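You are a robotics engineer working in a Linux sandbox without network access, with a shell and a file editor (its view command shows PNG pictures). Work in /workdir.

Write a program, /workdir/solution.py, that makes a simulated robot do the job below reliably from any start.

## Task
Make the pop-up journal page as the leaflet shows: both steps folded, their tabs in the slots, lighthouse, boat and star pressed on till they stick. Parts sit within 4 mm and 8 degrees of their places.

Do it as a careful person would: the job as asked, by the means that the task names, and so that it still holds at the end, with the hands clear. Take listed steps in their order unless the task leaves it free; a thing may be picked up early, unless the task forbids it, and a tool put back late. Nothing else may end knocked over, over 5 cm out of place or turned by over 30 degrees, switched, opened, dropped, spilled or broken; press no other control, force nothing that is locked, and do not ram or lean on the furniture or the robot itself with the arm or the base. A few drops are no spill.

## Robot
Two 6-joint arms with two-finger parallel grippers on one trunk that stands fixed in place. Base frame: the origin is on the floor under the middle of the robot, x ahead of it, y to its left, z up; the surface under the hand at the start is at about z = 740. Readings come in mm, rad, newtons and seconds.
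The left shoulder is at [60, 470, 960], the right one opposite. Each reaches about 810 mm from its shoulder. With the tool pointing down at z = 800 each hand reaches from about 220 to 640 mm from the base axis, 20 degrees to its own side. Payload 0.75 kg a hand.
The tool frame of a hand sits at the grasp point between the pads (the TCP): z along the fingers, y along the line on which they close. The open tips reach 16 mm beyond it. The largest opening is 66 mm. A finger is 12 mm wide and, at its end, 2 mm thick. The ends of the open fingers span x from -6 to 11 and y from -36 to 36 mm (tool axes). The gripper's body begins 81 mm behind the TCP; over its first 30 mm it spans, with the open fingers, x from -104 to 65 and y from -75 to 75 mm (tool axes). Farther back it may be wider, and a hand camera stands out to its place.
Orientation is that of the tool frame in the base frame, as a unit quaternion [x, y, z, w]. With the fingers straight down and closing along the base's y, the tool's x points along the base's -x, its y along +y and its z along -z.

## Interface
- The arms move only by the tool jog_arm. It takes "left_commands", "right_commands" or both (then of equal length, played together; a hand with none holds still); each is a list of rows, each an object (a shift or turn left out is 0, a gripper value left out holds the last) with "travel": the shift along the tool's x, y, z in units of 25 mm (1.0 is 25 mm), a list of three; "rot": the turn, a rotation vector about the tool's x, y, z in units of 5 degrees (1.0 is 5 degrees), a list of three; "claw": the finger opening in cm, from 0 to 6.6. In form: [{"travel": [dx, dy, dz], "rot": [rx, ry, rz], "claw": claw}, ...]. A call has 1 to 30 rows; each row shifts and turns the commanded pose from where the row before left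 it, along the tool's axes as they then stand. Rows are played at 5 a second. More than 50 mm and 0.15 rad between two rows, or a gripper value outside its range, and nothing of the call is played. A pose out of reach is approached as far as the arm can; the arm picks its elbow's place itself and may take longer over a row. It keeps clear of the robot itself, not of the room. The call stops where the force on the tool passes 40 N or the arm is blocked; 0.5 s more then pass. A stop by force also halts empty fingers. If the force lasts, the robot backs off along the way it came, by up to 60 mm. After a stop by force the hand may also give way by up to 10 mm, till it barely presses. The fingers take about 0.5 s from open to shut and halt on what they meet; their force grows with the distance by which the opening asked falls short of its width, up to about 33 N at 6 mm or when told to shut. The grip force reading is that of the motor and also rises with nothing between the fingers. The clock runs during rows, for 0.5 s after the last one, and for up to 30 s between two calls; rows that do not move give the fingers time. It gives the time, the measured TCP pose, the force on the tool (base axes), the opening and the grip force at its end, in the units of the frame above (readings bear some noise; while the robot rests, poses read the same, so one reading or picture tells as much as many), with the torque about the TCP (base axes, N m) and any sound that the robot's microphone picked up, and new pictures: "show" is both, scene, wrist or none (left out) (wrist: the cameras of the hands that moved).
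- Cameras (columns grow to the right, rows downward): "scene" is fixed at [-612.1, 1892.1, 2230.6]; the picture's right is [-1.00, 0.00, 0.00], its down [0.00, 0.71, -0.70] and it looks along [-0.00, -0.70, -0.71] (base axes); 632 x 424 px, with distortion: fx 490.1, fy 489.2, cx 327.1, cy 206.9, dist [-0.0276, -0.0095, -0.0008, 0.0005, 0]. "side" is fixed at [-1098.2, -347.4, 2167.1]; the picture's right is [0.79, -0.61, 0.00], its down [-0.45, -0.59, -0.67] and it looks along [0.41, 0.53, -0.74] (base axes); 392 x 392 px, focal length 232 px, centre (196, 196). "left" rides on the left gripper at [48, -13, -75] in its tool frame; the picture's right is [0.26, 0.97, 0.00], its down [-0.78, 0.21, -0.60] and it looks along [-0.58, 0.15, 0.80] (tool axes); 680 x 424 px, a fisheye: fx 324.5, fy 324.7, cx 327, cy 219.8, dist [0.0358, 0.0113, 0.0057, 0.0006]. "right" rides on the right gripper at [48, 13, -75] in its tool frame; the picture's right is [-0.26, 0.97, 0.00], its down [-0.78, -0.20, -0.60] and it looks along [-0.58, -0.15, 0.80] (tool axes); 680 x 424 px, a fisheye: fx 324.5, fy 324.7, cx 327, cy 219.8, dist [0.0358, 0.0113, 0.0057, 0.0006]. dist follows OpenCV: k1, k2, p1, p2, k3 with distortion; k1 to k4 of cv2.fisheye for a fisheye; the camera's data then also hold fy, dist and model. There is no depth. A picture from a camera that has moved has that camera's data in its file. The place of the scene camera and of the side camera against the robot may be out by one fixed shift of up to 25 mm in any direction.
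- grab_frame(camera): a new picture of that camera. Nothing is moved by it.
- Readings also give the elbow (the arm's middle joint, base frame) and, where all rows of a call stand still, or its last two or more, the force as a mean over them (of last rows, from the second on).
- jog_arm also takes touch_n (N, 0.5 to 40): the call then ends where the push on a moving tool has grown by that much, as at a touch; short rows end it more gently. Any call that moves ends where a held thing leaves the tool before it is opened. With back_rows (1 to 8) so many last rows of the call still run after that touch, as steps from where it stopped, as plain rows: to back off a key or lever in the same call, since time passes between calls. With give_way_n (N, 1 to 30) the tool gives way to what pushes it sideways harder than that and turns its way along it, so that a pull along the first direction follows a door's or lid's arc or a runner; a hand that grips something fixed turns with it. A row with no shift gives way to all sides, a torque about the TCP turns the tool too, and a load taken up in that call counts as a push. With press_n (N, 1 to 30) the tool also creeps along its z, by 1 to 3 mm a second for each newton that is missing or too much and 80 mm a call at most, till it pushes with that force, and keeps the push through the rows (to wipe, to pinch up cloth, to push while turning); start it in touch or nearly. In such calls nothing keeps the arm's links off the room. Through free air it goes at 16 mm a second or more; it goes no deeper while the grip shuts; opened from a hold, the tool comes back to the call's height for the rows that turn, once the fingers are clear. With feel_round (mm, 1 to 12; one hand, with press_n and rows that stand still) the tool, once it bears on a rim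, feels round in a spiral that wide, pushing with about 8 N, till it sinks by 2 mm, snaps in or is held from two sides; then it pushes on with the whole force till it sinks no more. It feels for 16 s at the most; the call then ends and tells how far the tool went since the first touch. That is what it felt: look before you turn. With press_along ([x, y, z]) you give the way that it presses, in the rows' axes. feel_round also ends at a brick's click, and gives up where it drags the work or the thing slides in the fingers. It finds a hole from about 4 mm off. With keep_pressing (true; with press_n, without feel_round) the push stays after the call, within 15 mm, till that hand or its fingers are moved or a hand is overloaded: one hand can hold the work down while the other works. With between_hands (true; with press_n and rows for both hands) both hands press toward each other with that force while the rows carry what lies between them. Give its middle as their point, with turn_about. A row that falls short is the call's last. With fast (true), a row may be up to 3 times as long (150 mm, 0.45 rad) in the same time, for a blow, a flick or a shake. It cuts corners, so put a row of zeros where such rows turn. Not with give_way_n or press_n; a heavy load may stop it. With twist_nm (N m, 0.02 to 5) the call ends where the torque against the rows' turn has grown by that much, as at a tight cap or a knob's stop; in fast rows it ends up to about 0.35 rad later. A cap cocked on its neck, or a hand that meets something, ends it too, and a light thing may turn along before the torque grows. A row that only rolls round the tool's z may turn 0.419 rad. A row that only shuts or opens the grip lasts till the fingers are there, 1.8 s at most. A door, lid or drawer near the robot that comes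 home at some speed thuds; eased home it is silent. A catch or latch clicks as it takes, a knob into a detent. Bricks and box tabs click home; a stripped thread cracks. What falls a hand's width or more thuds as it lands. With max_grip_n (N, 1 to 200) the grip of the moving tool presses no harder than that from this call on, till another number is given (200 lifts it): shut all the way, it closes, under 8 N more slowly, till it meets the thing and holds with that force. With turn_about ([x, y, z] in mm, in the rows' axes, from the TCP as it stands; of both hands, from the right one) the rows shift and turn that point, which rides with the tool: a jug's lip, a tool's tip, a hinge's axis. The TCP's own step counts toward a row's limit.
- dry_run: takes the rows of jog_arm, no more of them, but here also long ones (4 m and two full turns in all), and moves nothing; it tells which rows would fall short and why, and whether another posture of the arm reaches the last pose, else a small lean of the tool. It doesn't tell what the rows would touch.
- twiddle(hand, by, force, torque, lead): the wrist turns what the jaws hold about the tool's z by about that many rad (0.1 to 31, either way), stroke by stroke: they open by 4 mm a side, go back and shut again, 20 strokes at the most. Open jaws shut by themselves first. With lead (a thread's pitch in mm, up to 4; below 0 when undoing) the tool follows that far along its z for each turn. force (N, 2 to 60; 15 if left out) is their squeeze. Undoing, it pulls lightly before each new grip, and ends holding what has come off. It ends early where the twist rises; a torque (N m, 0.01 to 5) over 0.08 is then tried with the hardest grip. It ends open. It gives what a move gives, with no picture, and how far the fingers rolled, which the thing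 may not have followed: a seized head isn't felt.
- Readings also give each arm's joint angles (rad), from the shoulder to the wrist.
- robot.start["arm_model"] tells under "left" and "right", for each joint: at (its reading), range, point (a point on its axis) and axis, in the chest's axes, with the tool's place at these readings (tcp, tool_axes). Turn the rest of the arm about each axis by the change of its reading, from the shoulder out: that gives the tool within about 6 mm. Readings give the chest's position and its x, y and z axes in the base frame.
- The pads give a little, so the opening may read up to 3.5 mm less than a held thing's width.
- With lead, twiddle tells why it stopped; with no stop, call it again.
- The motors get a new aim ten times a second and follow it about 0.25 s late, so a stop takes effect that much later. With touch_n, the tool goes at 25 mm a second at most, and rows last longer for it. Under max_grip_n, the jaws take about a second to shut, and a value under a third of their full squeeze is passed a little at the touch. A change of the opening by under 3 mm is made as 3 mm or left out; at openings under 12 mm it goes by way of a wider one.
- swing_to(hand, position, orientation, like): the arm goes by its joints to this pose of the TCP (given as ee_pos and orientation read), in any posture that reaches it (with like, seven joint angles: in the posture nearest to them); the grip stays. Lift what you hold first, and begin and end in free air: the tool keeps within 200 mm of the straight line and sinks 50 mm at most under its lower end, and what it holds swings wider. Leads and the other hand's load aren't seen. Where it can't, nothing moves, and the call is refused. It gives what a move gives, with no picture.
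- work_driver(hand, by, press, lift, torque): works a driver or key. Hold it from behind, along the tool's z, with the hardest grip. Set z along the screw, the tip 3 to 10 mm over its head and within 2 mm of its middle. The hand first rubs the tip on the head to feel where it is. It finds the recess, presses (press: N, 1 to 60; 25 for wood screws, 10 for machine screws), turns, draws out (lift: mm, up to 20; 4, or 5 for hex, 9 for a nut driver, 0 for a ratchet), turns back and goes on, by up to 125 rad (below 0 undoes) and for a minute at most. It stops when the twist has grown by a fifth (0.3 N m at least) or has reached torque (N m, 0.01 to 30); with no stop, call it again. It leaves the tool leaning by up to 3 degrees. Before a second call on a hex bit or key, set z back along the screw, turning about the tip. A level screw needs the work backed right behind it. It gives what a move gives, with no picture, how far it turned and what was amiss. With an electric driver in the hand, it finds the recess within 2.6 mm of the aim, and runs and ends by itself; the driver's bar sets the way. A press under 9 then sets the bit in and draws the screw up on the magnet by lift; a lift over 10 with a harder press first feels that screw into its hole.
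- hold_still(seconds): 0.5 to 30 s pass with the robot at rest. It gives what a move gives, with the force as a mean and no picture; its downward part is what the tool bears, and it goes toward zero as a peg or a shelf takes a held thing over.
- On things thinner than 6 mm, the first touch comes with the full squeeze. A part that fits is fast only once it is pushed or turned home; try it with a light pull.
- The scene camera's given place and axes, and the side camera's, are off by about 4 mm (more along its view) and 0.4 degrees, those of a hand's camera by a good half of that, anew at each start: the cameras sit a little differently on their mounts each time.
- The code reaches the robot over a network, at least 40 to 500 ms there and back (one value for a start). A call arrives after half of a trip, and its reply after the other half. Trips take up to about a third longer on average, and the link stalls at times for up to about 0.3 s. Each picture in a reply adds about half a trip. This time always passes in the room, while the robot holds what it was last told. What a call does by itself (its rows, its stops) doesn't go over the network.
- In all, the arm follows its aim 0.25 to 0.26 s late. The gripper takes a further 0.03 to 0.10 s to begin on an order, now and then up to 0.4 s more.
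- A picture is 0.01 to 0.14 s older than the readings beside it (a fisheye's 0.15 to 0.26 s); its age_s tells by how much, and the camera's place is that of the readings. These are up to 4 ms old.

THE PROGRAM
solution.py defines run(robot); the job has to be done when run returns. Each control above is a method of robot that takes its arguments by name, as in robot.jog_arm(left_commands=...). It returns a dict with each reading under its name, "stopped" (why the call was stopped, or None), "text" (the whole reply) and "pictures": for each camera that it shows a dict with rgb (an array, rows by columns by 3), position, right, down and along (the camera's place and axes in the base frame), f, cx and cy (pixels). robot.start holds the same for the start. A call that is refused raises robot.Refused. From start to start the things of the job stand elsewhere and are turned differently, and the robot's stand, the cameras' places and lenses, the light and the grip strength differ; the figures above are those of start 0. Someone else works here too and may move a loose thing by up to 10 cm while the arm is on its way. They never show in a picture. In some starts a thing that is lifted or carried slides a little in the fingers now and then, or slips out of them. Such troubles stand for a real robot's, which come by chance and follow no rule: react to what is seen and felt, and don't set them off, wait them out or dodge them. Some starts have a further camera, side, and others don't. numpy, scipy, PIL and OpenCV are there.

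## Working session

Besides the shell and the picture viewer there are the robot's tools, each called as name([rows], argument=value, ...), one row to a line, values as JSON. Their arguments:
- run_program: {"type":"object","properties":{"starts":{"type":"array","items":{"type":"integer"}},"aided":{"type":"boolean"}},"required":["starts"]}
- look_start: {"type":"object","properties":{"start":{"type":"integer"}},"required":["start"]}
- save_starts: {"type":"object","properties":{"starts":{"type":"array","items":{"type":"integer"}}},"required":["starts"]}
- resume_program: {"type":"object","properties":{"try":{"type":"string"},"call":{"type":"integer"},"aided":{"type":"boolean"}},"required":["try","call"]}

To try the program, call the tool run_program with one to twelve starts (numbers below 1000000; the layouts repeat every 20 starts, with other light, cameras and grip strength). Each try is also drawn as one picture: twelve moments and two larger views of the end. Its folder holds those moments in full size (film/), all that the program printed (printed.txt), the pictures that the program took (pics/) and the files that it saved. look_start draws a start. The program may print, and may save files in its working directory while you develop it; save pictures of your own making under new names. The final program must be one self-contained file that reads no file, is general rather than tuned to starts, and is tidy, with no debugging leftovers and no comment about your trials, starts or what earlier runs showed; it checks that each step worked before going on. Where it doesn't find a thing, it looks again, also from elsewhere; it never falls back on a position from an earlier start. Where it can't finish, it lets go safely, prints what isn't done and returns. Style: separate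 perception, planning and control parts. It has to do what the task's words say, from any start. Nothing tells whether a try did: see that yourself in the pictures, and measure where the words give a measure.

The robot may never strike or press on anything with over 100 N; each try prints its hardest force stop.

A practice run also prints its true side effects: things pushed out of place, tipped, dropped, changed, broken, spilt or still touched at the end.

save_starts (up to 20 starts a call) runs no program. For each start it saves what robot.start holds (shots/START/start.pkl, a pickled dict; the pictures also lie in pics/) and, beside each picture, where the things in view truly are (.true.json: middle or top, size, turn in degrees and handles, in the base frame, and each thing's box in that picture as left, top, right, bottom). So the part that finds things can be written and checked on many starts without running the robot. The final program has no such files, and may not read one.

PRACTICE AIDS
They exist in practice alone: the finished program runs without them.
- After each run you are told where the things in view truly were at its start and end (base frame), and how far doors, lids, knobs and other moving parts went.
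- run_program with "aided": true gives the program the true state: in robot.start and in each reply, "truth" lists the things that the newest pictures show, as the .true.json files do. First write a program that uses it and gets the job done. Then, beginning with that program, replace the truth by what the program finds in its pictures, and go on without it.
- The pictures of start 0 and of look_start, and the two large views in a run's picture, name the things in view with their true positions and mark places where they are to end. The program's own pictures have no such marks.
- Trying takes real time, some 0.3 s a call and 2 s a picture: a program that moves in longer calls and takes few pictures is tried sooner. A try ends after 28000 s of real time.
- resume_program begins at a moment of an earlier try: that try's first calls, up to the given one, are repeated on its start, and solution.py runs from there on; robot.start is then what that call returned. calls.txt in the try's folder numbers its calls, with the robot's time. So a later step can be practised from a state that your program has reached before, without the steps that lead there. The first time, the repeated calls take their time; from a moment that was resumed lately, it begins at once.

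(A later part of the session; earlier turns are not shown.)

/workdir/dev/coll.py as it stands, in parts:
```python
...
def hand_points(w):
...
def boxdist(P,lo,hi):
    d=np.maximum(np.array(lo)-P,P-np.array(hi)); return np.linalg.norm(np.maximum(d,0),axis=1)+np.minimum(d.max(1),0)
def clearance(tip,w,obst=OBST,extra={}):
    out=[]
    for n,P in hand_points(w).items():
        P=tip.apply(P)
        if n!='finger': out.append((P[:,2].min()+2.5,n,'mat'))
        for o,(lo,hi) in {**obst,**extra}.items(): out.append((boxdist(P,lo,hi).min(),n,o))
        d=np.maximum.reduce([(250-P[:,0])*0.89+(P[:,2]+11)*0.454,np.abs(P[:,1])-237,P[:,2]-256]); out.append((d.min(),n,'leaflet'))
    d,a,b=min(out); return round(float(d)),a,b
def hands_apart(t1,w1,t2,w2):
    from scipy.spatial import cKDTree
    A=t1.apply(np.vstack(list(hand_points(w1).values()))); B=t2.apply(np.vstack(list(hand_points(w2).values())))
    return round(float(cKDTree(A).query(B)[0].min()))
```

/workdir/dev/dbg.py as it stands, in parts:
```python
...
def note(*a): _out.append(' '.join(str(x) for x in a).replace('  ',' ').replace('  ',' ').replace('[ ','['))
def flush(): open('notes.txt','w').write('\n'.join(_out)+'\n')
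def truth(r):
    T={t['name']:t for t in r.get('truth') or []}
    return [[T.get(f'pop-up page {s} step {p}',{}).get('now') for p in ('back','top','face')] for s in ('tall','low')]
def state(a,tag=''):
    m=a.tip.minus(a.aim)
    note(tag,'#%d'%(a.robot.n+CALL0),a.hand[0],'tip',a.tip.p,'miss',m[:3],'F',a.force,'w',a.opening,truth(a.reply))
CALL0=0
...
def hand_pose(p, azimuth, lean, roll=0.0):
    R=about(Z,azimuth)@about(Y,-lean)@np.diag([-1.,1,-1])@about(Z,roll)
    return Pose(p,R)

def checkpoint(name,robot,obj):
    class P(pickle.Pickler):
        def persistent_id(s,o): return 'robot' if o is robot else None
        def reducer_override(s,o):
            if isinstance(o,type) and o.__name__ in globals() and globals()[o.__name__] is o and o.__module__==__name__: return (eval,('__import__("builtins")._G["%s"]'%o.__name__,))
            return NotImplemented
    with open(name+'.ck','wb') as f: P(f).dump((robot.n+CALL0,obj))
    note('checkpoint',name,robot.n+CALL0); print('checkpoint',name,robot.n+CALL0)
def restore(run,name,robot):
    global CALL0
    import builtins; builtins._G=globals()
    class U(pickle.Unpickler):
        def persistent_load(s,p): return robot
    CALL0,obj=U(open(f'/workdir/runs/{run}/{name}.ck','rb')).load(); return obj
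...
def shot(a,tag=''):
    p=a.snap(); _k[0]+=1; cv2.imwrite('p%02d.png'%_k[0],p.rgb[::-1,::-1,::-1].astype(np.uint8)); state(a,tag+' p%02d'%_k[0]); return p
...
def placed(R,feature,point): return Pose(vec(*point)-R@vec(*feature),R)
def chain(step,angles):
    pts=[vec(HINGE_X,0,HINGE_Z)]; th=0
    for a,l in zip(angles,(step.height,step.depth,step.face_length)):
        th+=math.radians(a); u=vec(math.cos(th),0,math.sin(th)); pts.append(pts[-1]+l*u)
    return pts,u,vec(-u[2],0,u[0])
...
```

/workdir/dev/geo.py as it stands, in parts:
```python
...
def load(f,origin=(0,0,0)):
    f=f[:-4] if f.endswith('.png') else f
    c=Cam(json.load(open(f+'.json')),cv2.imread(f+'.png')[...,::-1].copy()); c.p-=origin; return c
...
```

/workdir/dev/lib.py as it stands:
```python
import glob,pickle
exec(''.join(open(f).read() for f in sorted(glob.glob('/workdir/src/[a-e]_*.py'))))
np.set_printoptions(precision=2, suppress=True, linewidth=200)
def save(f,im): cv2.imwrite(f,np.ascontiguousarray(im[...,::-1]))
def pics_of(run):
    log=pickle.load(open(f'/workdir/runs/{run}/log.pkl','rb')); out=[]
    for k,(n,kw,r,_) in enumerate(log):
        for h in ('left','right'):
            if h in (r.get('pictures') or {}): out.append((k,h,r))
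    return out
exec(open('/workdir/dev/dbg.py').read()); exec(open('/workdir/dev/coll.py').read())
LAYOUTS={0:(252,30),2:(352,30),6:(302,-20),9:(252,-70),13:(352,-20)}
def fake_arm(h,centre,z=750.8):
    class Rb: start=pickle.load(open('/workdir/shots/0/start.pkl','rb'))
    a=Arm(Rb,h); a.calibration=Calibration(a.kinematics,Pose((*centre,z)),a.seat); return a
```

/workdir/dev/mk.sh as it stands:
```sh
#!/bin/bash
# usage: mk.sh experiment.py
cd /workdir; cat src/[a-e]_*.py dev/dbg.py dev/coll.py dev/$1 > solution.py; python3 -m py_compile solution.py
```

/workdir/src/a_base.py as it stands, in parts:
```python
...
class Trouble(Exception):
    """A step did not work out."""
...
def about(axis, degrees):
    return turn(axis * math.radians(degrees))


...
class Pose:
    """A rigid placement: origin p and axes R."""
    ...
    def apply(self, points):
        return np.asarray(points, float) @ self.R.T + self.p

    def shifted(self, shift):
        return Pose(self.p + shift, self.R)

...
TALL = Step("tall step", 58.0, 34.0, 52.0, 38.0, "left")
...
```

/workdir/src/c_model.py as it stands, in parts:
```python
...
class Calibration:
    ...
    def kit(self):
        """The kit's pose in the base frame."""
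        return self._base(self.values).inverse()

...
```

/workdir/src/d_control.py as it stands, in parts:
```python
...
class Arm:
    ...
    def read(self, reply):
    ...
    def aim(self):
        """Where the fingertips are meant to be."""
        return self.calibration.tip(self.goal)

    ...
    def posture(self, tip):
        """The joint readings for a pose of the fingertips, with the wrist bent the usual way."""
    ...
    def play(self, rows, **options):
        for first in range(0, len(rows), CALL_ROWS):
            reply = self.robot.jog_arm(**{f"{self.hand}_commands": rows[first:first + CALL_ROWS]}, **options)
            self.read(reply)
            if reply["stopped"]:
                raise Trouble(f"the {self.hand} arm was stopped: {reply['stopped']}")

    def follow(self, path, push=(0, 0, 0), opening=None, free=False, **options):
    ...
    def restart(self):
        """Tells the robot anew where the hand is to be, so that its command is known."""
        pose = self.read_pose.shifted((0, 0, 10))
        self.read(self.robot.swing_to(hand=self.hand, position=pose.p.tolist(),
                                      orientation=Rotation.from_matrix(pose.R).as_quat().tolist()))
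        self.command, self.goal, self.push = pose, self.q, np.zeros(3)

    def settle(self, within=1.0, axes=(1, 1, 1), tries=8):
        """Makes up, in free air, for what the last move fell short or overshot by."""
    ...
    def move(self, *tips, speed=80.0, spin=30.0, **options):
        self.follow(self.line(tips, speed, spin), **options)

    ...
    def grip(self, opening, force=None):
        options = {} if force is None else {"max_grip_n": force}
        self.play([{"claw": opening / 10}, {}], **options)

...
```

View /workdir/start0/pics/000_scene.png

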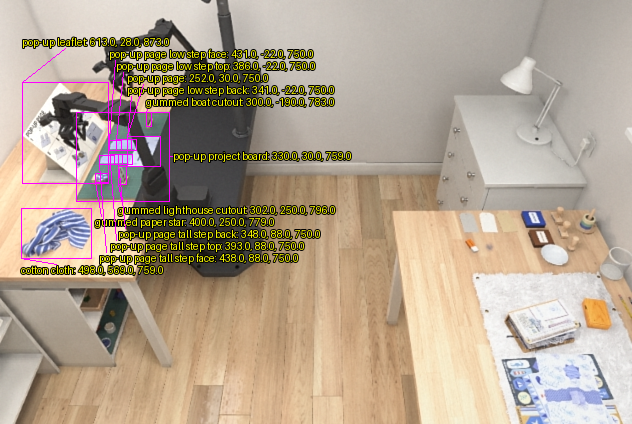

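View /workdir/start0/pics/000_right.png

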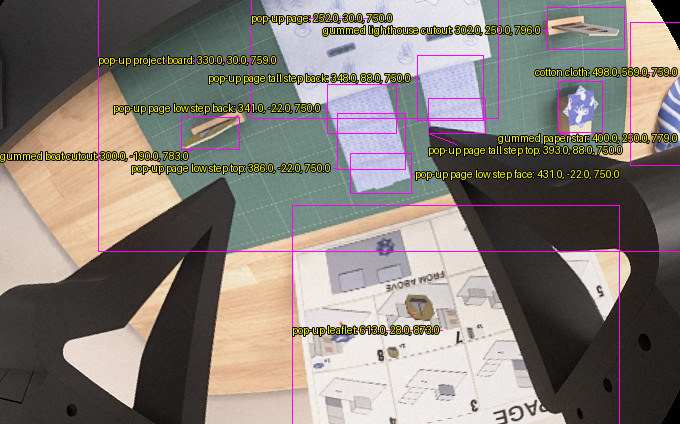

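View /workdir/start0/pics/000_left.png

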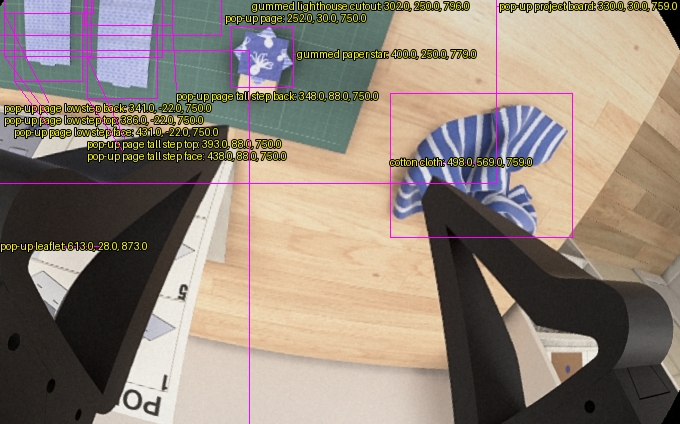

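```bash
cd /workdir; cat runs/012_start0/notes.txt; ls runs/012_start0 runs/012_start0/film; ls pics; cat shots/0/pics/000_right.true.json 2>/dev/null | head -c 5000; ls shots/0 shots/0/pics
```

```text
hold #51 r tip [27.9 -20.9 4.2] miss [2.9 0.4 0.9] F [-4.5 -8.6 18. ] w 66.0 [[0.0, 0.8, 3.9], [0.0, 0.0, 0.0]]
down p01 #56 l tip [188.8 69.6 8.3] miss [2.1 0.5 -0. ] F [-1.7 1.8 2.2] w 66.0 [[0.0, 0.8, 3.9], [0.0, 0.0, 0.0]]
  [218. 82.6 -1. ] (23, 'cam', 'star') 116
push p02 #58 l tip [179.9 68.5 8.8] miss [0.2 -0.6 0.4] F [5.3 -2.4 -2.2] w 66.0 [[-0.0, 0.8, 4.6], [0.0, 0.0, 0.0]]
  [209.1 81.5 -0.5] (22, 'cam', 'star') 110
lift p03 #60 l tip [177.8 68.8 23.7] miss [-0.9 -0.4 0.3] F [5.7 -1.6 -2.5] w 66.0 [[0.7, 6.4, 9.9], [0.0, 0.0, 0.0]]
  [207.1 81.7 14.3] (31, 'cam', 'star') 108
(12, 10, 7) p04 #62 l tip [170.6 68.3 50.9] miss [-0.3 -0.8 -0.2] F [4. -1.5 -1.2] w 66.0 [[9.4, 10.5, 11.0], [0.0, 0.0, 0.0]]
  [199.9 81.1 41.5] (55, 'cam', 'star') 100
(25, 19, 11) p05 #64 l tip [143.3 68.3 92.9] miss [-1.1 -0.8 1.6] F [4.1 -1.3 -1.5] w 66.0 [[23.8, 17.8, 16.7], [0.0, 0.0, 0.0]]
  [172.7 81.1 83.6] (72, 'cam', 'lighthouse') 85
(40, 30, 17) p06 #66 l tip [96.8 67.9 123.4] miss [-0.1 -1.2 1.9] F [4.5 -1.9 -0.9] w 66.0 [[43.0, 27.3, 14.2], [0.0, 0.0, 0.0]]
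  [126.2 80.7 114.1] (78, 'cam', 'lighthouse') 68
(55, 42, 22) p07 #69 l tip [44.5 67.4 127.3] miss [-1.7 -1.7 1.5] F [2.9 -1.4 -1. ] w 66.0 [[71.5, 24.2, 11.6], [0.0, 0.0, 0.0]]
  [73.8 80.4 117.9] (71, 'cam', 'lighthouse') 67
(70, 55, 28) p08 #71 l tip [-2.7 66.9 109.4] miss [-2.2 -2.2 1.2] F [1.8 -2.6 -0.5] w 66.0 [[100.3, 21.5, 9.7], [0.0, 0.0, 0.0]]
  [26.7 79.6 100. ] (71, 'cam', 'lighthouse') 79
(85, 68, 35) p09 #73 l tip [-33.1 66.2 73.2] miss [-2.8 -2.9 0.7] F [1.3 0.2 2.5] w 66.0 [[129.4, 19.7, 8.2], [0.0, 0.0, 0.0]]
  [-3.9 79.1 63.7] (50, 'rail', 'lighthouse') 81
(90, 85, 45) p10 #75 l tip [-33.4 66.1 69.9] miss [-3.5 -3. 32.5] F [-0.1 -0.6 1.8] w 66.0 [[131.7, 18.9, 7.9], [0.0, 0.0, 0.0]]
  [-4.1 78.9 60.4] (48, 'rail', 'lighthouse') 79
checkpoint over 75
 p11 #77 r tip [28.3 -19.6 4. ] miss [3.3 1.8 0.8] F [-1.7 -4.5 14.6] w 66.0 [[132.2, 18.5, 7.8], [0.0, 0.0, 0.0]]
(85, 68, 35) p12 #79 l tip [-34. 64.4 103.9] miss [-3.6 -4.7 31.5] F [0.4 -0.2 -1.7] w 66.0 [[117.3, 16.0, 7.5], [0.0, 0.0, 0.0]]
  [-4.6 77.1 94.7] (73, 'rail', 'lighthouse') 94
(70, 55, 28) p13 #81 l tip [-3.6 64.1 140.2] miss [-3.2 -5. 32. ] F [-0.5 -0.4 -2. ] w 66.0 [[96.6, 14.4, 7.5], [0.0, 0.0, 0.0]]
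  [25.9 76.8 131. ] (96, 'cam', 'lighthouse') 70
(55, 42, 22) p14 #83 l tip [44.1 66.5 160.1] miss [-2.1 -2.7 34.2] F [-0.4 1.8 0.1] w 66.0 [[75.6, 12.1, 6.9], [0.0, 0.0, 0.0]]
  [73.4 79.3 150.8] (102, 'cam', 'lighthouse') 62
(40, 30, 17) p15 #85 l tip [93.6 66. 154. ] miss [-3.3 -3.2 32.5] F [-3.1 1.6 -0.2] w 66.0 [[75.6, 12.1, 6.9], [0.0, 0.0, 0.0]]
  [123.1 78.7 144.9] (104, 'cam', 'lighthouse') 62
(25, 19, 11) p16 #87 l tip [142.4 65.4 125. ] miss [-2.1 -3.7 33.7] F [-2.3 1.8 0.5] w 66.0 [[75.6, 12.1, 6.9], [0.0, 0.0, 0.0]]
  [171.8 78.3 115.9] (95, 'cam', 'lighthouse') 81
(12, 10, 7) p17 #89 l tip [167.5 65.6 83.8] miss [-3.4 -3.5 32.8] F [-2.2 1.3 0.9] w 66.0 [[75.6, 12.1, 6.9], [0.0, 0.0, 0.0]]
  [197. 78.4 74.7] (79, 'rail', 'leaflet') 97
out p18 #91 l tip [179.3 86. 122.5] miss [-1.5 -3.2 31.5] F [-0.3 1. -3.6] w 66.0 [[75.6, 12.1, 6.9], [0.0, 0.0, 0.0]]
  [208.8 98.8 113.3] (86, 'rail', 'leaflet') 121
 p19 #92 r tip [28.5 -19.2 4. ] miss [3.5 2.2 0.8] F [-1.6 -3.7 15.3] w 66.0 [[75.6, 12.1, 6.9], [0.0, 0.0, 0.0]]
runs/012_start0:
calls.txt
film
film.png
log.pkl
notes.txt
over.ck
p01.png
p02.png
p03.png
p04.png
p05.png
p06.png
p07.png
p08.png
p09.png
p10.png
p11.png
p12.png
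p13.png
p14.png
p15.png
p16.png
p17.png
p18.png
p19.png
pics
printed.txt
solution.py

runs/012_start0/film:
00_78s.png
01_84s.png
02_90s.png
03_95s.png
04_101s.png
05_109s.png
06_122s.png
07_129s.png
08_136s.png
09_144s.png
10_152s.png
11_152s.png
a.png
b.png
{"time_s": 0.0, "things": [{"name": "gummed lighthouse cutout", "centre": [302.0, 250.0, 796.0], "size": [42.0, 94.0, 2.0], "yaw": -90.0, "tilt": 88, "foot_top_z": [749.0, 843.0], "box": [547, 7, 624, 49]}, {"name": "gummed boat cutout", "centre": [300.0, -190.0, 783.0], "size": [68.0, 68.0, 2.0], "yaw": -90.0, "tilt": 90, "foot_top_z": [749.0, 817.0], "box": [181, 117, 239, 149]}, {"name": "gummed paper star", "centre": [400.0, 250.0, 779.0], "size": [58.0, 58.0, 1.0], "yaw": -90.0, "tilt": 0, "foot_top_z": [778.0, 780.0], "box": [558, 81, 602, 132]}, {"name": "pop-up page low step back", "centre": [341.0, -22.0, 750.0], "moves": "turns", "axis": [0.0, -1.0, 0.0], "pivot": [322.0, -22.0, 750.0], "now": 0.1, "shut_open": [90.0, 0.0], "box": [327, 84, 396, 133]}, {"name": "pop-up page", "centre": [252.0, 30.0, 750.0], "size": [230.0, 140.0, 2.0], "yaw": -90.0, "tilt": 0, "foot_top_z": [749.0, 751.0], "box": [251, -74, 498, 118]}, {"name": "pop-up page low step top", "centre": [386.0, -22.0, 750.0], "moves": "turns", "axis": [0.0, -1.0, 0.0], "pivot": [360.0, -22.0, 750.0], "now": 0.0, "shut_open": [90.0, 0.0], "box": [337, 113, 405, 169]}, {"name": "pop-up project board", "centre": [330.0, 30.0, 759.0], "size": [660.0, 320.0, 39.0], "yaw": -90.0, "tilt": 0, "foot_top_z": [740.0, 779.0], "box": [98, -130, 685, 251]}, {"name": "pop-up page tall step back", "centre": [348.0, 88.0, 750.0], "moves": "turns", "axis": [0.0, -1.0, 0.0], "pivot": [322.0, 88.0, 750.0], "now": 0.1, "shut_open": [90.0, 0.0], "box": [417, 55, 483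, 120]}, {"name": "pop-up page low step face", "centre": [431.0, -22.0, 750.0], "handles": [[441.0, -22.0, 750.0]], "moves": "turns", "axis": [0.0, -1.0, 0.0], "pivot": [412.0, -22.0, 750.0], "now": 0.0, "shut_open": [90.0, 0.0], "box": [350, 153, 411, 193]}, {"name": "pop-up page tall step top", "centre": [393.0, 88.0, 750.0], "moves": "turns", "axis": [0.0, -1.0, 0.0], "pivot": [374.0, 88.0, 750.0], "now": 0.0, "shut_open": [90.0, 0.0], "box": [428, 98, 485, 133]}, {"name": "pop-up page tall step face", "centre": [438.0, 88.0, 750.0], "handles": [[455.0, 88.0, 750.0]], "moves": "turns", "axis": [0.0, -1.0, 0.0], "pivot": [412.0, 88.0, 750.0], "now": 0.0, "shut_open": [90.0, 0.0]}, {"name": "cotton cloth", "centre": [498.0, 569.0, 759.0], "corners": [[364.0, 637.0, 741.0], [428.0, 453.0, 745.0], [550.0, 446.0, 741.0], [570.0, 681.0, 755.0]], "top_z": 806.0, "own_corners": [[570.0, 681.0, 755.0], [473.0, 645.0, 741.0], [364.0, 637.0, 741.0], [544.0, 463.0, 741.0]], "lies_open": 0.31, "box": [630, 22, 722, 165]}, {"name": "pop-up leaflet", "centre": [613.0, 28.0, 873.0], "size": [420.0, 193.0, 265.0], "yaw": -90.0, "tilt": 0, "foot_top_z": [740.0, 1005.0], "box": [292, 205, 619, 460]}]}shots/0:
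pics
start.pkl

shots/0/pics:
000_left.json
000_left.png
000_left.true.json
000_right.json
000_right.png
000_right.true.json
000_scene.json
000_scene.png
000_scene.true.json
000_side.json
000_side.png
000_side.true.json
```

```bash
cd /workdir; cat dev/a5.py | head -40; ls runs/00[2-5]*/pics | head -60; cat dev/mont.py
```

```text
exec(open('a4.py').read().split('for k,v in out.items()')[0])
for k,v in out.items():
    K=v[0]['K']
    he=[(Rot.from_quat(d['quat']).as_matrix().T@(d['cp']-d['p']),Rot.from_quat(d['quat']).as_matrix().T@d['cR']) for d in v]
    t=np.mean([h[0] for h in he],0); Rc=Rot.from_matrix([h[1] for h in he]).mean().as_matrix()
    qp=None; sg=np.zeros(6)
    for d in v:
        R=d['cR']@Rc.T; d['q2']=K.ik(d['cp']-R@t,R,d['q']); d['g']=grav(K,d['q2'])
        if qp is not None: sg=np.where(np.abs(d['q2']-qp)>.004,np.sign(d['q2']-qp),sg)
        d['sg']=sg; qp=d['q2']
    qm=np.mean([d['q2'] for d in v],0)
    def res(x,mode):
        o=[]
        for d in v:
            q=d['q2']+x[:6]*1e-3+x[12:18]*1e-3*d['g']
            if 'dir' in mode: q=q+x[18:24]*1e-3*d['sg']
            if 'gain' in mode: q=q+x[24:30]*1e-3*(d['q2']-qm)
            if 'quad' in mode: q=q+x[36:42]*1e-3*(d['q2']-qm)**2
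            p,R=K.fk(q); 
            if 'base' in mode: B=rot(x[33:36]*1e-3); p=B@(p-[350,0,750])+[350,0,750]+x[30:33]; R=B@R
            cp=p+R@(t+x[6:9]); cR=R@rot(x[9:12]*1e-3)@Rc
            dr=rvec(d['tR']@cR.T); o.append(np.r_[d['tp']-cp+np.cross(dr,R@(np.array([0,0,16])-t)),dr*100])
        return np.array(o)
    print(k)
    for mode in ('dir gain base',):
        r=least_squares(lambda x:np.r_[res(x,mode).ravel(),x[:6]/100,x[6:9]/10,x[9:12]/20,x[12:]/60],np.zeros(42),loss='cauchy',f_scale=.3)
        print('  ',mode,'rms',res(r.x,mode).std(0).round(2).tolist(),*[n+str(r.x[a:a+6]) for n,a in (('dir',18),('gain',24),('base',30)) if n in mode])
        E=res(r.x,mode); print('   ',np.linalg.norm(E[:,:3],axis=1)); 
        for i in np.where(np.linalg.norm(E[:,:3],axis=1)>1.5)[0]: print('    ',i,E[i],v[i]['q'],v[i]['n'], v[i]['cp']-v[i]['p']-Rot.from_quat(v[i]['quat']).as_matrix()@t)
runs/002_start2/pics:
000_left.json
000_left.png
000_right.json
000_right.png
000_scene.json
000_scene.png
000_side.json
000_side.png
002_right.json
002_right.png
004_right.json
004_right.png
007_right.json
007_right.png
009_right.json
009_right.png
011_right.json
011_right.png
014_right.json
014_right.png
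016_right.json
016_right.png
018_right.json
018_right.png
021_right.json
021_right.png
023_right.json
023_right.png
025_right.json
025_right.png
028_right.json
028_right.png
031_right.json
031_right.png
034_left.json
034_left.png
036_left.json
036_left.png
038_left.json
038_left.png
041_left.json
041_left.png

runs/003_start2/pics:
000_left.json
000_left.png
000_right.json
000_right.png
000_scene.json
000_scene.png
000_side.json
000_side.png
003_right.json
003_right.png
006_right.json
006_right.png
008_right.json
008_right.png
010_right.json
import sys
from PIL import Image, ImageDraw
def mont(files,out,cols=2,scale=1.0,rot=False,crop=None):
    ims=[Image.open(f).convert('RGB') for f in files]
    if crop: ims=[i.crop(crop) for i in ims]
    if rot: ims=[i.rotate(180) for i in ims]
    ims=[i.resize((int(i.width*scale),int(i.height*scale)),Image.LANCZOS) for i in ims]
    w=max(i.width for i in ims);h=max(i.height for i in ims)
    W=Image.new('RGB',(w*cols,h*((len(ims)+cols-1)//cols)))
    for k,(im,f) in enumerate(zip(ims,files)):
        ImageDraw.Draw(im).text((3,3),f.split('/')[-1],fill=(255,0,0)); W.paste(im,((k%cols)*w,(k//cols)*h))
    W.save(out)
if __name__=='__main__':
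    import argparse
    a=argparse.ArgumentParser(); a.add_argument('files',nargs='+'); a.add_argument('-o',default='/workdir/pics/a.png'); a.add_argument('-c',type=int,default=2); a.add_argument('-s',type=float,default=1); a.add_argument('-r',action='store_true'); a.add_argument('--crop',type=int,nargs=4)
    a=a.parse_args(); mont(a.files,a.o,a.c,a.s,a.r,a.crop)
```

View /workdir/runs/012_start0/film.png

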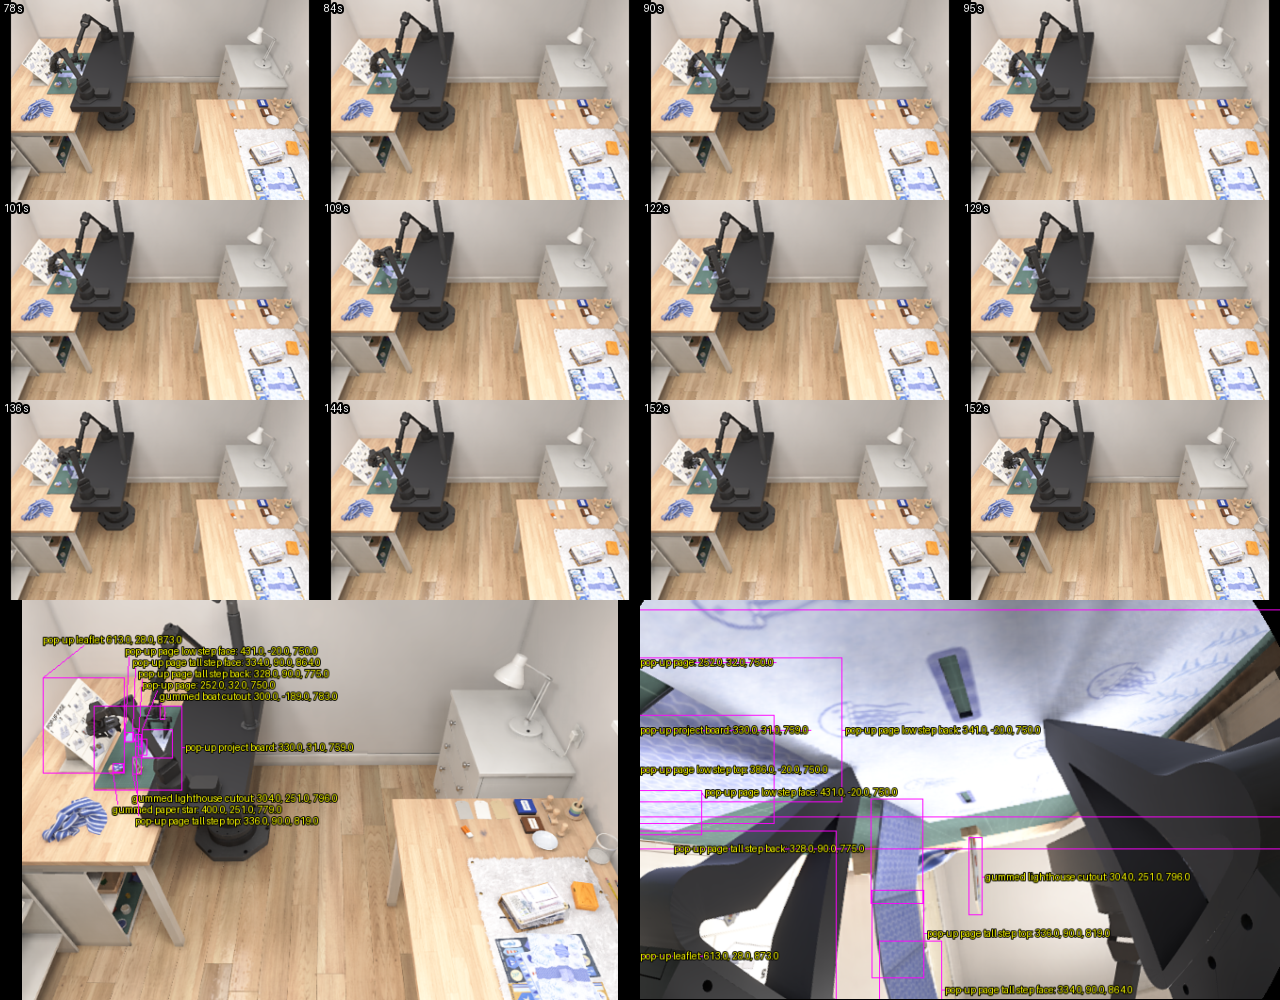

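```bash
cd /workdir; python3 dev/mont.py runs/002_start2/pics/*_right.png runs/002_start2/pics/*_left.png -c 6 -s 0.33 -r
```

```text
(no output)
```

View /workdir/pics/a.png

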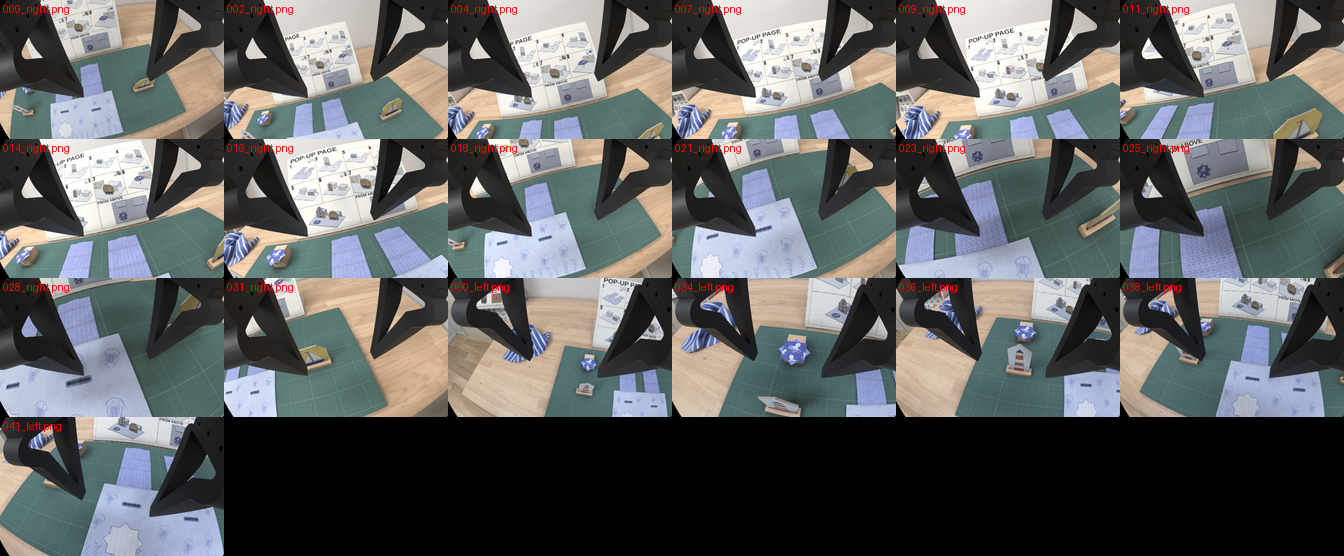

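```bash
cd /workdir; python3 dev/mont.py runs/002_start2/pics/009_right.png runs/002_start2/pics/016_right.png -c 2 -s 2.2 -r --crop 170 90 520 380
```

```text
(no output)
```

View /workdir/pics/a.png

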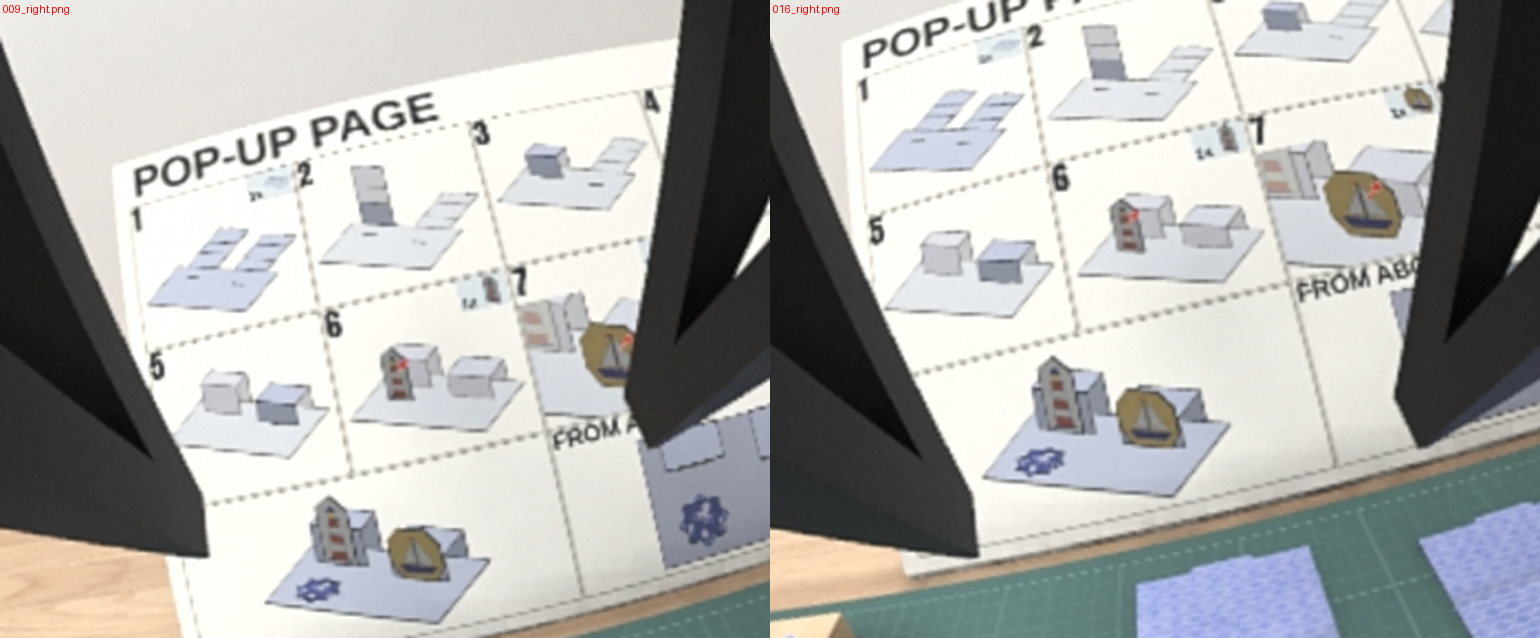

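```bash
cd /workdir; cat > dev/t8.py <<'E'
exec(open('/workdir/dev/lib.py').read())
log=pickle.load(open('/workdir/runs/012_start0/log.pkl','rb'))
for n,kw,r,_ in log:
    if any('reach' in k for k in r): print({k:v for k,v in r.items() if k not in('pictures','truth','text')}); print(r['text'][:900])
def pinch(step,ang,phi,s=30,dy=12):
    pts,u,n=chain(step,ang); R=about(Y,90-sum(ang))@hand_pose((0,0,0),-90*step.side,phi).R
    return Pose(pts[2]+s*u+(0,step.y+step.side*dy,0),R)
for lay in (0,9,2):
    a=fake_arm('left',LAYOUTS[lay]); hold=placed(hand_pose((0,0,0),90,42).R,(4.9,0,0),(25,-25,0))
    for phi in (15,30,45):
        for ang in ((75,12,7),(0,0,90),(0,0,145),(0,145,0),(145,0,0),(0,0,160),(0,160,0),(80,80,0)):
            t=pinch(TALL,ang,phi); q=a.posture(t)
            B=a.calibration.kit()@t; P=B.apply(np.vstack(list(hand_points(2).values())))
            print(lay,phi,ang,None if q is None else q.round(1),clearance(t,2),hands_apart(t,2,hold,66),'body',boxdist(P,(-300,-600,700),(150,600,833)).min().round())
E
python3 dev/t8.py
```

```text
{'stopped': None, 't': 124.0, 'left_ee_pos': [219.9, 102.7, 836.1], 'left_orientation': [0.555, 0.772, -0.253, 0.18], 'left_contact_force': [1.1, -0.6, 0.8], 'left_torque': [-0.02, 0.02, -0.06], 'left_grip_width': 66.0, 'left_grip_force': 0.2, 'left_joint angles': [0.998, 0.211, 0.0, 2.306, 1.349, 0.337, -1.494], 'left_elbow': [125.8, 368.1, 1240.8], 'left hand out of reach, approached as far as the arm can': "row 2 (row 2: the arm would meet the robot's body; short by 4.0 mm and 0.0 rad)", 'right_ee_pos': [270.0, 5.2, 765.5], 'right_orientation': [0.706, -0.615, -0.23, -0.264], 'right_contact_force': [-3.9, -4.3, 14.7], 'right_torque': [-0.01, 0.38, 0.17], 'right_grip_width': 66.0, 'right_grip_force': 0.0, 'right_joint angles':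 [1.023, 0.656, 0.0, 1.871, 1.635, 0.351, -2.21], 'right_elbow': [179.8, -272.9, 1161.2], "left joints allow a turn about the tool's z of": [0.0, -1.745], 'chest position': [-0.2, 0.1, 960.3], 'chest axes': [[1.0, 0.0, 0.0002], [0.0, 1.0, 0.0001], [-0.0002, -0.0001, 1.0]]}
t: 124.0
left_ee_pos: [219.9, 102.7, 836.1]
left_orientation: [0.555, 0.772, -0.253, 0.18]
left_contact_force: [1.1, -0.6, 0.8]
left_torque: [-0.02, 0.02, -0.06]
left_grip_width: 66.0
left_grip_force: 0.2
left_joint angles: [0.998, 0.211, 0.0, 2.306, 1.349, 0.337, -1.494]
left_elbow: [125.8, 368.1, 1240.8]
left hand out of reach, approached as far as the arm can: row 2 (row 2: the arm would meet the robot's body; short by 4.0 mm and 0.0 rad)
right_ee_pos: [270.0, 5.2, 765.5]
right_orientation: [0.706, -0.615, -0.23, -0.264]
right_contact_force: [-3.9, -4.3, 14.7]
right_torque: [-0.01, 0.38, 0.17]
right_grip_width: 66.0
right_grip_force: 0.0
right_joint angles: [1.023, 0.656, 0.0, 1.871, 1.635, 0.351, -2.21]
right_elbow: [179.8, -272.9, 1161.2]
left joints allow a turn about the tool's z of: [0.0, -1.745]
chest position: [-0.2, 0.1, 960.3]
chest axes: [[1.0, 0.0, 0.0002], [0.0, 1.0, 0.000
0 15 (75, 12, 7) [ 0.9  0.3  1.8  0.2  0.8 -0.8] (102, 'cam', 'lighthouse') 60 body 153.0
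0 15 (0, 0, 90) [ 0.7  0.7  1.5  0.3  0.8 -1. ] (69, 'rail', 'leaflet') 77 body 189.0
0 15 (0, 0, 145) [ 1.1  0.7  2.1 -2.   0.7  1.3] (5, 'rail', 'mat') 20 body 40.0
0 15 (0, 145, 0) [ 1.3  0.6  2.2 -1.8  0.8  1.3] (26, 'rail', 'mat') 32 body 19.0
0 15 (145, 0, 0) [ 1.6  0.4  2.2 -1.5  0.9  1.2] (56, 'rail', 'mat') 94 body -28.0
0 15 (0, 0, 160) [ 1.2  0.8  2.  -2.1  1.1  1.4] (-30, 'rail', 'mat') 14 body -2.0
0 15 (0, 160, 0) [ 1.4  0.8  2.1 -1.9  1.1  1.4] (-17, 'rail', 'mat') 41 body -32.0
0 15 (80, 80, 0) [ 1.5  0.6  2.2 -1.7  1.1  1.3] (34, 'rail', 'mat') 77 body -28.0
0 30 (75, 12, 7) [ 0.8  0.3  2.   0.6  0.6 -1.2] (75, 'cam', 'lighthouse') 82 body 143.0
0 30 (0, 0, 90) [ 0.6  0.6  1.7  0.7  0.6 -1.5] (49, 'cam', 'star') 90 body 188.0
0 30 (0, 0, 145) [ 1.   0.7  2.2 -2.7  0.8  1.8] (-4, 'rail', 'mat') 50 body 46.0
0 30 (0, 145, 0) [ 1.2  0.5  2.3 -2.4  0.8  1.7] (18, 'rail', 'mat') 56 body 19.0
0 30 (145, 0, 0) [ 1.5  0.4  2.4 -2.   0.9  1.6] (48, 'rail', 'mat') 100 body -32.0
0 30 (0, 0, 160) [ 1.1  0.8  2.2 -2.6  1.1  1.7] (-36, 'rail', 'mat') 51 body 14.0
0 30 (0, 160, 0) [ 1.3  0.8  2.3 -2.4  1.2  1.7] (-23, 'rail', 'mat') 81 body -32.0
0 30 (80, 80, 0) [ 1.5  0.6  2.4 -2.2  1.2  1.6] (29, 'rail', 'mat') 99 body -26.0
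0 45 (75, 12, 7) [ 0.7  0.3  2.1  1.3  0.6 -2. ] (48, 'cam', 'lighthouse') 89 body 132.0
0 45 (0, 0, 90) [ 0.6  0.6  1.8  1.3  0.7 -2.1] (24, 'cam', 'star') 114 body 187.0
0 45 (0, 0, 145) None (-15, 'rail', 'mat') 83 body 66.0
0 45 (0, 145, 0) [ 1.   0.6  2.4 -3.   1.   2. ] (6, 'rail', 'mat') 90 body 19.0
0 45 (145, 0, 0) [ 1.4  0.4  2.6 -2.6  1.   2. ] (36, 'rail', 'mat') 101 body -30.0
0 45 (0, 0, 160) None (-42, 'rail', 'mat') 91 body 42.0
0 45 (0, 160, 0) [ 1.1  0.8  2.4 -2.8  1.4  1.8] (-29, 'rail', 'mat') 85 body -25.0
0 45 (80, 80, 0) [ 1.3  0.6  2.5 -2.7  1.3  1.8] (22, 'rail', 'mat') 104 body -16.0
9 15 (75, 12, 7) [ 1.   0.6  1.4  0.1  1.  -0.6] (102, 'cam', 'lighthouse') 60 body 153.0
9 15 (0, 0, 90) [ 0.9  0.9  1.1  0.2  1.  -0.8] (69, 'rail', 'leaflet') 77 body 189.0
9 15 (0, 0, 145) [ 1.2  0.8  1.7 -1.7  0.7  0.9] (5, 'rail', 'mat') 20 body 40.0
9 15 (0, 145, 0) [ 1.4  0.7  1.8 -1.6  0.8  0.9] (26, 'rail', 'mat') 32 body 19.0
9 15 (145, 0, 0) [ 1.6  0.6  1.8 -1.4  1.   0.9] (56, 'rail', 'mat') 94 body -28.0
9 15 (0, 0, 160) [ 1.3  1.   1.6 -1.9  1.   1.1] (-30, 'rail', 'mat') 14 body -2.0
9 15 (0, 160, 0) [ 1.4  0.9  1.7 -1.7  1.1  1.1] (-17, 'rail', 'mat') 41 body -32.0
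9 15 (80, 80, 0) [ 1.5  0.7  1.8 -1.6  1.1  1. ] (34, 'rail', 'mat') 77 body -28.0
9 30 (75, 12, 7) [ 0.9  0.5  1.6  0.4  0.6 -0.9] (75, 'cam', 'lighthouse') 82 body 143.0
9 30 (0, 0, 90) [ 0.8  0.8  1.3  0.6  0.7 -1.2] (49, 'cam', 'star') 90 body 188.0
9 30 (0, 0, 145) [ 1.1  0.8  1.8 -2.3  0.6  1.5] (-4, 'rail', 'mat') 50 body 46.0
9 30 (0, 145, 0) [ 1.3  0.7  2.  -2.1  0.7  1.4] (18, 'rail', 'mat') 56 body 19.0
9 30 (145, 0, 0) [ 1.5  0.6  2.  -1.8  0.8  1.3] (48, 'rail', 'mat') 100 body -32.0
9 30 (0, 0, 160) [ 1.2  0.9  1.8 -2.4  1.   1.4] (-36, 'rail', 'mat') 51 body 14.0
9 30 (0, 160, 0) [ 1.4  0.8  1.9 -2.2  1.   1.4] (-23, 'rail', 'mat') 81 body -32.0
9 30 (80, 80, 0) [ 1.5  0.7  2.  -2.   1.   1.3] (29, 'rail', 'mat') 99 body -26.0
9 45 (75, 12, 7) [ 0.9  0.4  1.8  1.1  0.5 -1.6] (48, 'cam', 'lighthouse') 89 body 132.0
9 45 (0, 0, 90) [ 0.7  0.8  1.5  1.2  0.6 -1.8] (24, 'cam', 'star') 114 body 187.0
9 45 (0, 0, 145) [ 1.   0.8  1.9 -3.   0.7  2. ] (-15, 'rail', 'mat') 83 body 66.0
9 45 (0, 145, 0) [ 1.2  0.7  2.1 -2.8  0.8  1.9] (6, 'rail', 'mat') 90 body 19.0
9 45 (145, 0, 0) [ 1.5  0.6  2.2 -2.4  0.8  1.7] (36, 'rail', 'mat') 101 body -30.0
9 45 (0, 0, 160) [ 1.1  0.9  1.9 -2.9  1.   1.7] (-42, 'rail', 'mat') 91 body 42.0
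9 45 (0, 160, 0) [ 1.3  0.8  2.1 -2.7  1.1  1.7] (-29, 'rail', 'mat') 85 body -25.0
9 45 (80, 80, 0) [ 1.4  0.7  2.2 -2.5  1.1  1.6] (22, 'rail', 'mat') 104 body -16.0
2 15 (75, 12, 7) [ 0.7  0.5  1.4  0.2  1.  -0.9] (102, 'cam', 'lighthouse') 60 body 233.0
2 15 (0, 0, 90) [ 0.6  0.9  1.   0.2  1.1 -1.1] (69, 'rail', 'leaflet') 77 body 288.0
2 15 (0, 0, 145) [ 0.9  0.7  1.8 -2.1  0.6  1.2] (5, 'rail', 'mat') 20 body 127.0
2 15 (0, 145, 0) [ 1.   0.6  2.  -2.   0.7  1.2] (26, 'rail', 'mat') 32 body 77.0
2 15 (145, 0, 0) [ 1.3  0.5  2.2 -1.8  0.8  1.2] (56, 'rail', 'mat') 94 body 27.0
2 15 (0, 0, 160) [ 0.9  0.9  1.8 -2.3  0.9  1.3] (-30, 'rail', 'mat') 14 body 98.0
2 15 (0, 160, 0) [ 1.1  0.8  2.  -2.2  1.   1.4] (-17, 'rail', 'mat') 41 body 25.0
2 15 (80, 80, 0) [ 1.2  0.6  2.1 -2.   1.   1.3] (34, 'rail', 'mat') 77 body 24.0
2 30 (75, 12, 7) [ 0.6  0.5  1.6  0.6  0.8 -1.3] (75, 'cam', 'lighthouse') 82 body 227.0
2 30 (0, 0, 90) [ 0.5  0.8  1.2  0.6  0.9 -1.4] (49, 'cam', 'star') 90 body 287.0
2 30 (0, 0, 145) [ 0.8  0.7  1.9 -2.9  0.6  1.8] (-4, 'rail', 'mat') 50 body 141.0
2 30 (0, 145, 0) [ 0.9  0.6  2.1 -2.7  0.7  1.7] (18, 'rail', 'mat') 56 body 84.0
2 30 (145, 0, 0) [ 1.2  0.4  2.3 -2.4  0.8  1.6] (48, 'rail', 'mat') 100 body 28.0
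2 30 (0, 0, 160) [ 0.8  0.9  2.  -2.8  1.   1.6] (-36, 'rail', 'mat') 51 body 114.0
2 30 (0, 160, 0) [ 1.   0.8  2.1 -2.7  1.1  1.6] (-23, 'rail', 'mat') 81 body 41.0
2 30 (80, 80, 0) [ 1.1  0.6  2.3 -2.5  1.   1.6] (29, 'rail', 'mat') 99 body 24.0
2 45 (75, 12, 7) [ 0.5  0.5  1.8  1.1  0.7 -1.8] (48, 'cam', 'lighthouse') 89 body 221.0
2 45 (0, 0, 90) [ 0.5  0.8  1.4  1.   0.8 -1.8] (24, 'cam', 'star') 114 body 287.0
2 45 (0, 0, 145) [0.6 0.8 2.  2.8 0.8 2.2] (-15, 'rail', 'mat') 83 body 164.0
2 45 (0, 145, 0) [0.8 0.6 2.2 3.  0.8 2.1] (6, 'rail', 'mat') 90 body 102.0
2 45 (145, 0, 0) [ 1.   0.5  2.4 -3.   0.9  2. ] (36, 'rail', 'mat') 101 body 37.0
2 45 (0, 0, 160) [0.7 0.9 2.  3.  1.  1.9] (-42, 'rail', 'mat') 91 body 142.0
2 45 (0, 160, 0) None (-29, 'rail', 'mat') 85 body 68.0
2 45 (80, 80, 0) None (22, 'rail', 'mat') 104 body 38.0
```

```bash
cd /workdir; python3 - <<'E'
s=open('src/d_control.py').read()
s=s.replace('''            if reply["stopped"]:
                raise Trouble(f"the {self.hand} arm was stopped: {reply['stopped']}")
''','''            reason = reply["stopped"] or next((reply[key] for key in reply if "out of reach" in key), None)
            if reason:
                raise Trouble(f"the {self.hand} arm was stopped: {reason}")
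''')
open('src/d_control.py','w').write(s)
E
cat >> dev/dbg.py <<'E'
def pinch(step,ang,phi,s=30,dy=12,shift=(0,0,0)):
    pts,u,n=chain(step,ang); R=about(Y,90-sum(ang))@hand_pose((0,0,0),-90*step.side,phi).R
    return Pose(pts[2]+s*u+(0,step.y+step.side*dy,0)+shift,R)
def now(a,k=0):
    a.play([{}],show='wrist'); return np.array(truth(a.reply)[k],float)
def things(r): return {t['name']:t for t in r.get('truth') or []}
E
cat > dev/e12.py <<'E'
def body(robot):
    global CALL0
    arms=restore('012_start0','over',robot); L,R=arms['left'],arms['right']; CALL0=91
    L.read(robot.start); L.restart()
    def st(tag): shot(L,tag); note('      page',things(L.reply).get('pop-up page',{}).get('centre'))
    def P(ang,s=30): return pinch(TALL,ang,20,s,shift=(0,2,0))
    def grab():
        ang=now(R); note('grab',ang)
        L.move(P(ang,90),opening=30,free=True); L.move(P(ang,60),free=True); L.settle(); L.move(P(ang),speed=40); L.settle(); st('round')
        L.grip(0,10); L.play([{},{},{}]); st('held'); return ang
    def carry(a,b,n=4):
        a,b=np.array(a,float),np.array(b,float)
        for j in range(n):
            L.move(*[P(a+(b-a)*(j+k/4)/n) for k in (1,2,3,4)],speed=60,spin=40); st(str(a+(b-a)*(j+1)/n))
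        return b
    def release(a):
        L.grip(50); st('open'); L.move(P(a,90),speed=40); st('out'); shot(R); L.robot.hold_still(seconds=5); shot(R,'5s')
    L.move(L.aim.shifted((-40,0,80)))
    a=grab(); checkpoint('held',robot,arms)
    a=carry(a,(55,10,60)); release(a)
    a=grab(); a=carry(a,(15,5,120)); release(a)
    a=grab(); a=carry(a,(10,70,60)); release(a)
    a=grab(); a=carry(a,(10,120,10)); release(a)
    checkpoint('creased',robot,arms)
E
dev/mk.sh e12.py
```

```text
(no output)
```

resume_program(try="012_start0", call=91, aided=true)

```text
start 0: the program ran to its end; ended at 322 s after 117 calls; force stops 0; side effects: popup page is still touched; picture: runs/013_start0/film.png
truly, at the start (base frame, mm): gummed lighthouse cutout middle [302.0, 250.0, 796.0], turned -90.0 degrees; gummed boat cutout middle [300.0, -190.0, 783.0], turned -90.0 degrees; gummed paper star middle [400.0, 250.0, 779.0], turned -90.0 degrees; pop-up page low step back middle [341.0, -22.0, 750.0], turned to 0.1 degrees (shut 90.0, open 0.0); pop-up page middle [252.0, 30.0, 750.0], turned -90.0 degrees; pop-up page low step top middle [386.0, -22.0, 750.0], turned to 0.0 degrees (shut 90.0, open 0.0); pop-up project board middle [330.0, 30.0, 759.0], turned -90.0 degrees; pop-up page tall step back middle [348.0, 88.0, 750.0], turned to 0.1 degrees (shut 90.0, open 0.0); pop-up page low step face middle [431.0, -22.0, 750.0], turned to 0.0 degrees (shut 90.0, open 0.0); pop-up page tall step top middle [393.0, 88.0, 750.0], turned to 0.0 degrees (shut 90.0, open 0.0); pop-up page tall step face middle [438.0, 88.0, 750.0], turned to 0.0 degrees (shut 90.0, open 0.0); cotton cloth middle [498.0, 569.0, 759.0], its own corners [[570.0, 681.0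, 755.0], [473.0, 645.0, 741.0], [364.0, 637.0, 741.0], [544.0, 463.0, 741.0]], 31% lying open; pop-up leaflet middle [613.0, 28.0, 873.0], turned -90.0 degrees
truly, at the end (base frame, mm): gummed lighthouse cutout middle [304.0, 252.0, 796.0], turned -90.0 degrees; gummed boat cutout middle [301.0, -188.0, 783.0], turned -90.0 degrees; gummed paper star middle [401.0, 252.0, 779.0], turned -90.0 degrees; pop-up page middle [253.0, 33.0, 750.0], turned -90.0 degrees; pop-up project board middle [331.0, 32.0, 759.0], turned -90.0 degrees; pop-up page low step back middle [342.0, -19.0, 750.0], turned to 0.0 degrees (shut 90.0, open 0.0); pop-up page tall step face middle [335.0, 91.0, 834.0], turned to 42.5 degrees (shut 90.0, open 0.0); pop-up page tall step back middle [343.0, 91.0, 766.0], turned to 37.9 degrees (shut 90.0, open 0.0); pop-up page low step top middle [387.0, -19.0, 750.0], turned to 0.0 degrees (shut 90.0, open 0.0); pop-up page tall step top middle [360.0, 91.0, 801.0], turned to 63.8 degrees (shut 90.0, open 0.0); pop-up page low step face middle [432.0, -18.0, 750.0], turned to 0.0 degrees (shut 90.0, open 0.0); pop-up leaflet middle [613.0, 28.0, 873.0], turned -90.0 degrees
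truly, parts that move: pop-up page low step back turns from 90 (shut) to 0 (open) degrees: 0.1 at the start, 0 to 0.1 on the way, 0 at the end; pop-up page low step top turns from 90 (shut) to 0 (open) degrees: 0 at the start, 0 to 0 on the way, 0 at the end; pop-up page tall step back turns from 90 (shut) to 0 (open) degrees: 0.1 at the start, 0 to 132.2 on the way, 37.9 at the end; pop-up page low step face turns from 90 (shut) to 0 (open) degrees: 0 at the start, 0 to 0 on the way, 0 at the end; pop-up page tall step top turns from 90 (shut) to 0 (open) degrees: 0 at the start, 0 to 120.3 on the way, 63.8 at the end; pop-up page tall step face turns from 90 (shut) to 0 (open) degrees: 0 at the start, 0 to 112.9 on the way, 42.5 at the end
checkpoint held 102
checkpoint creased 208
```

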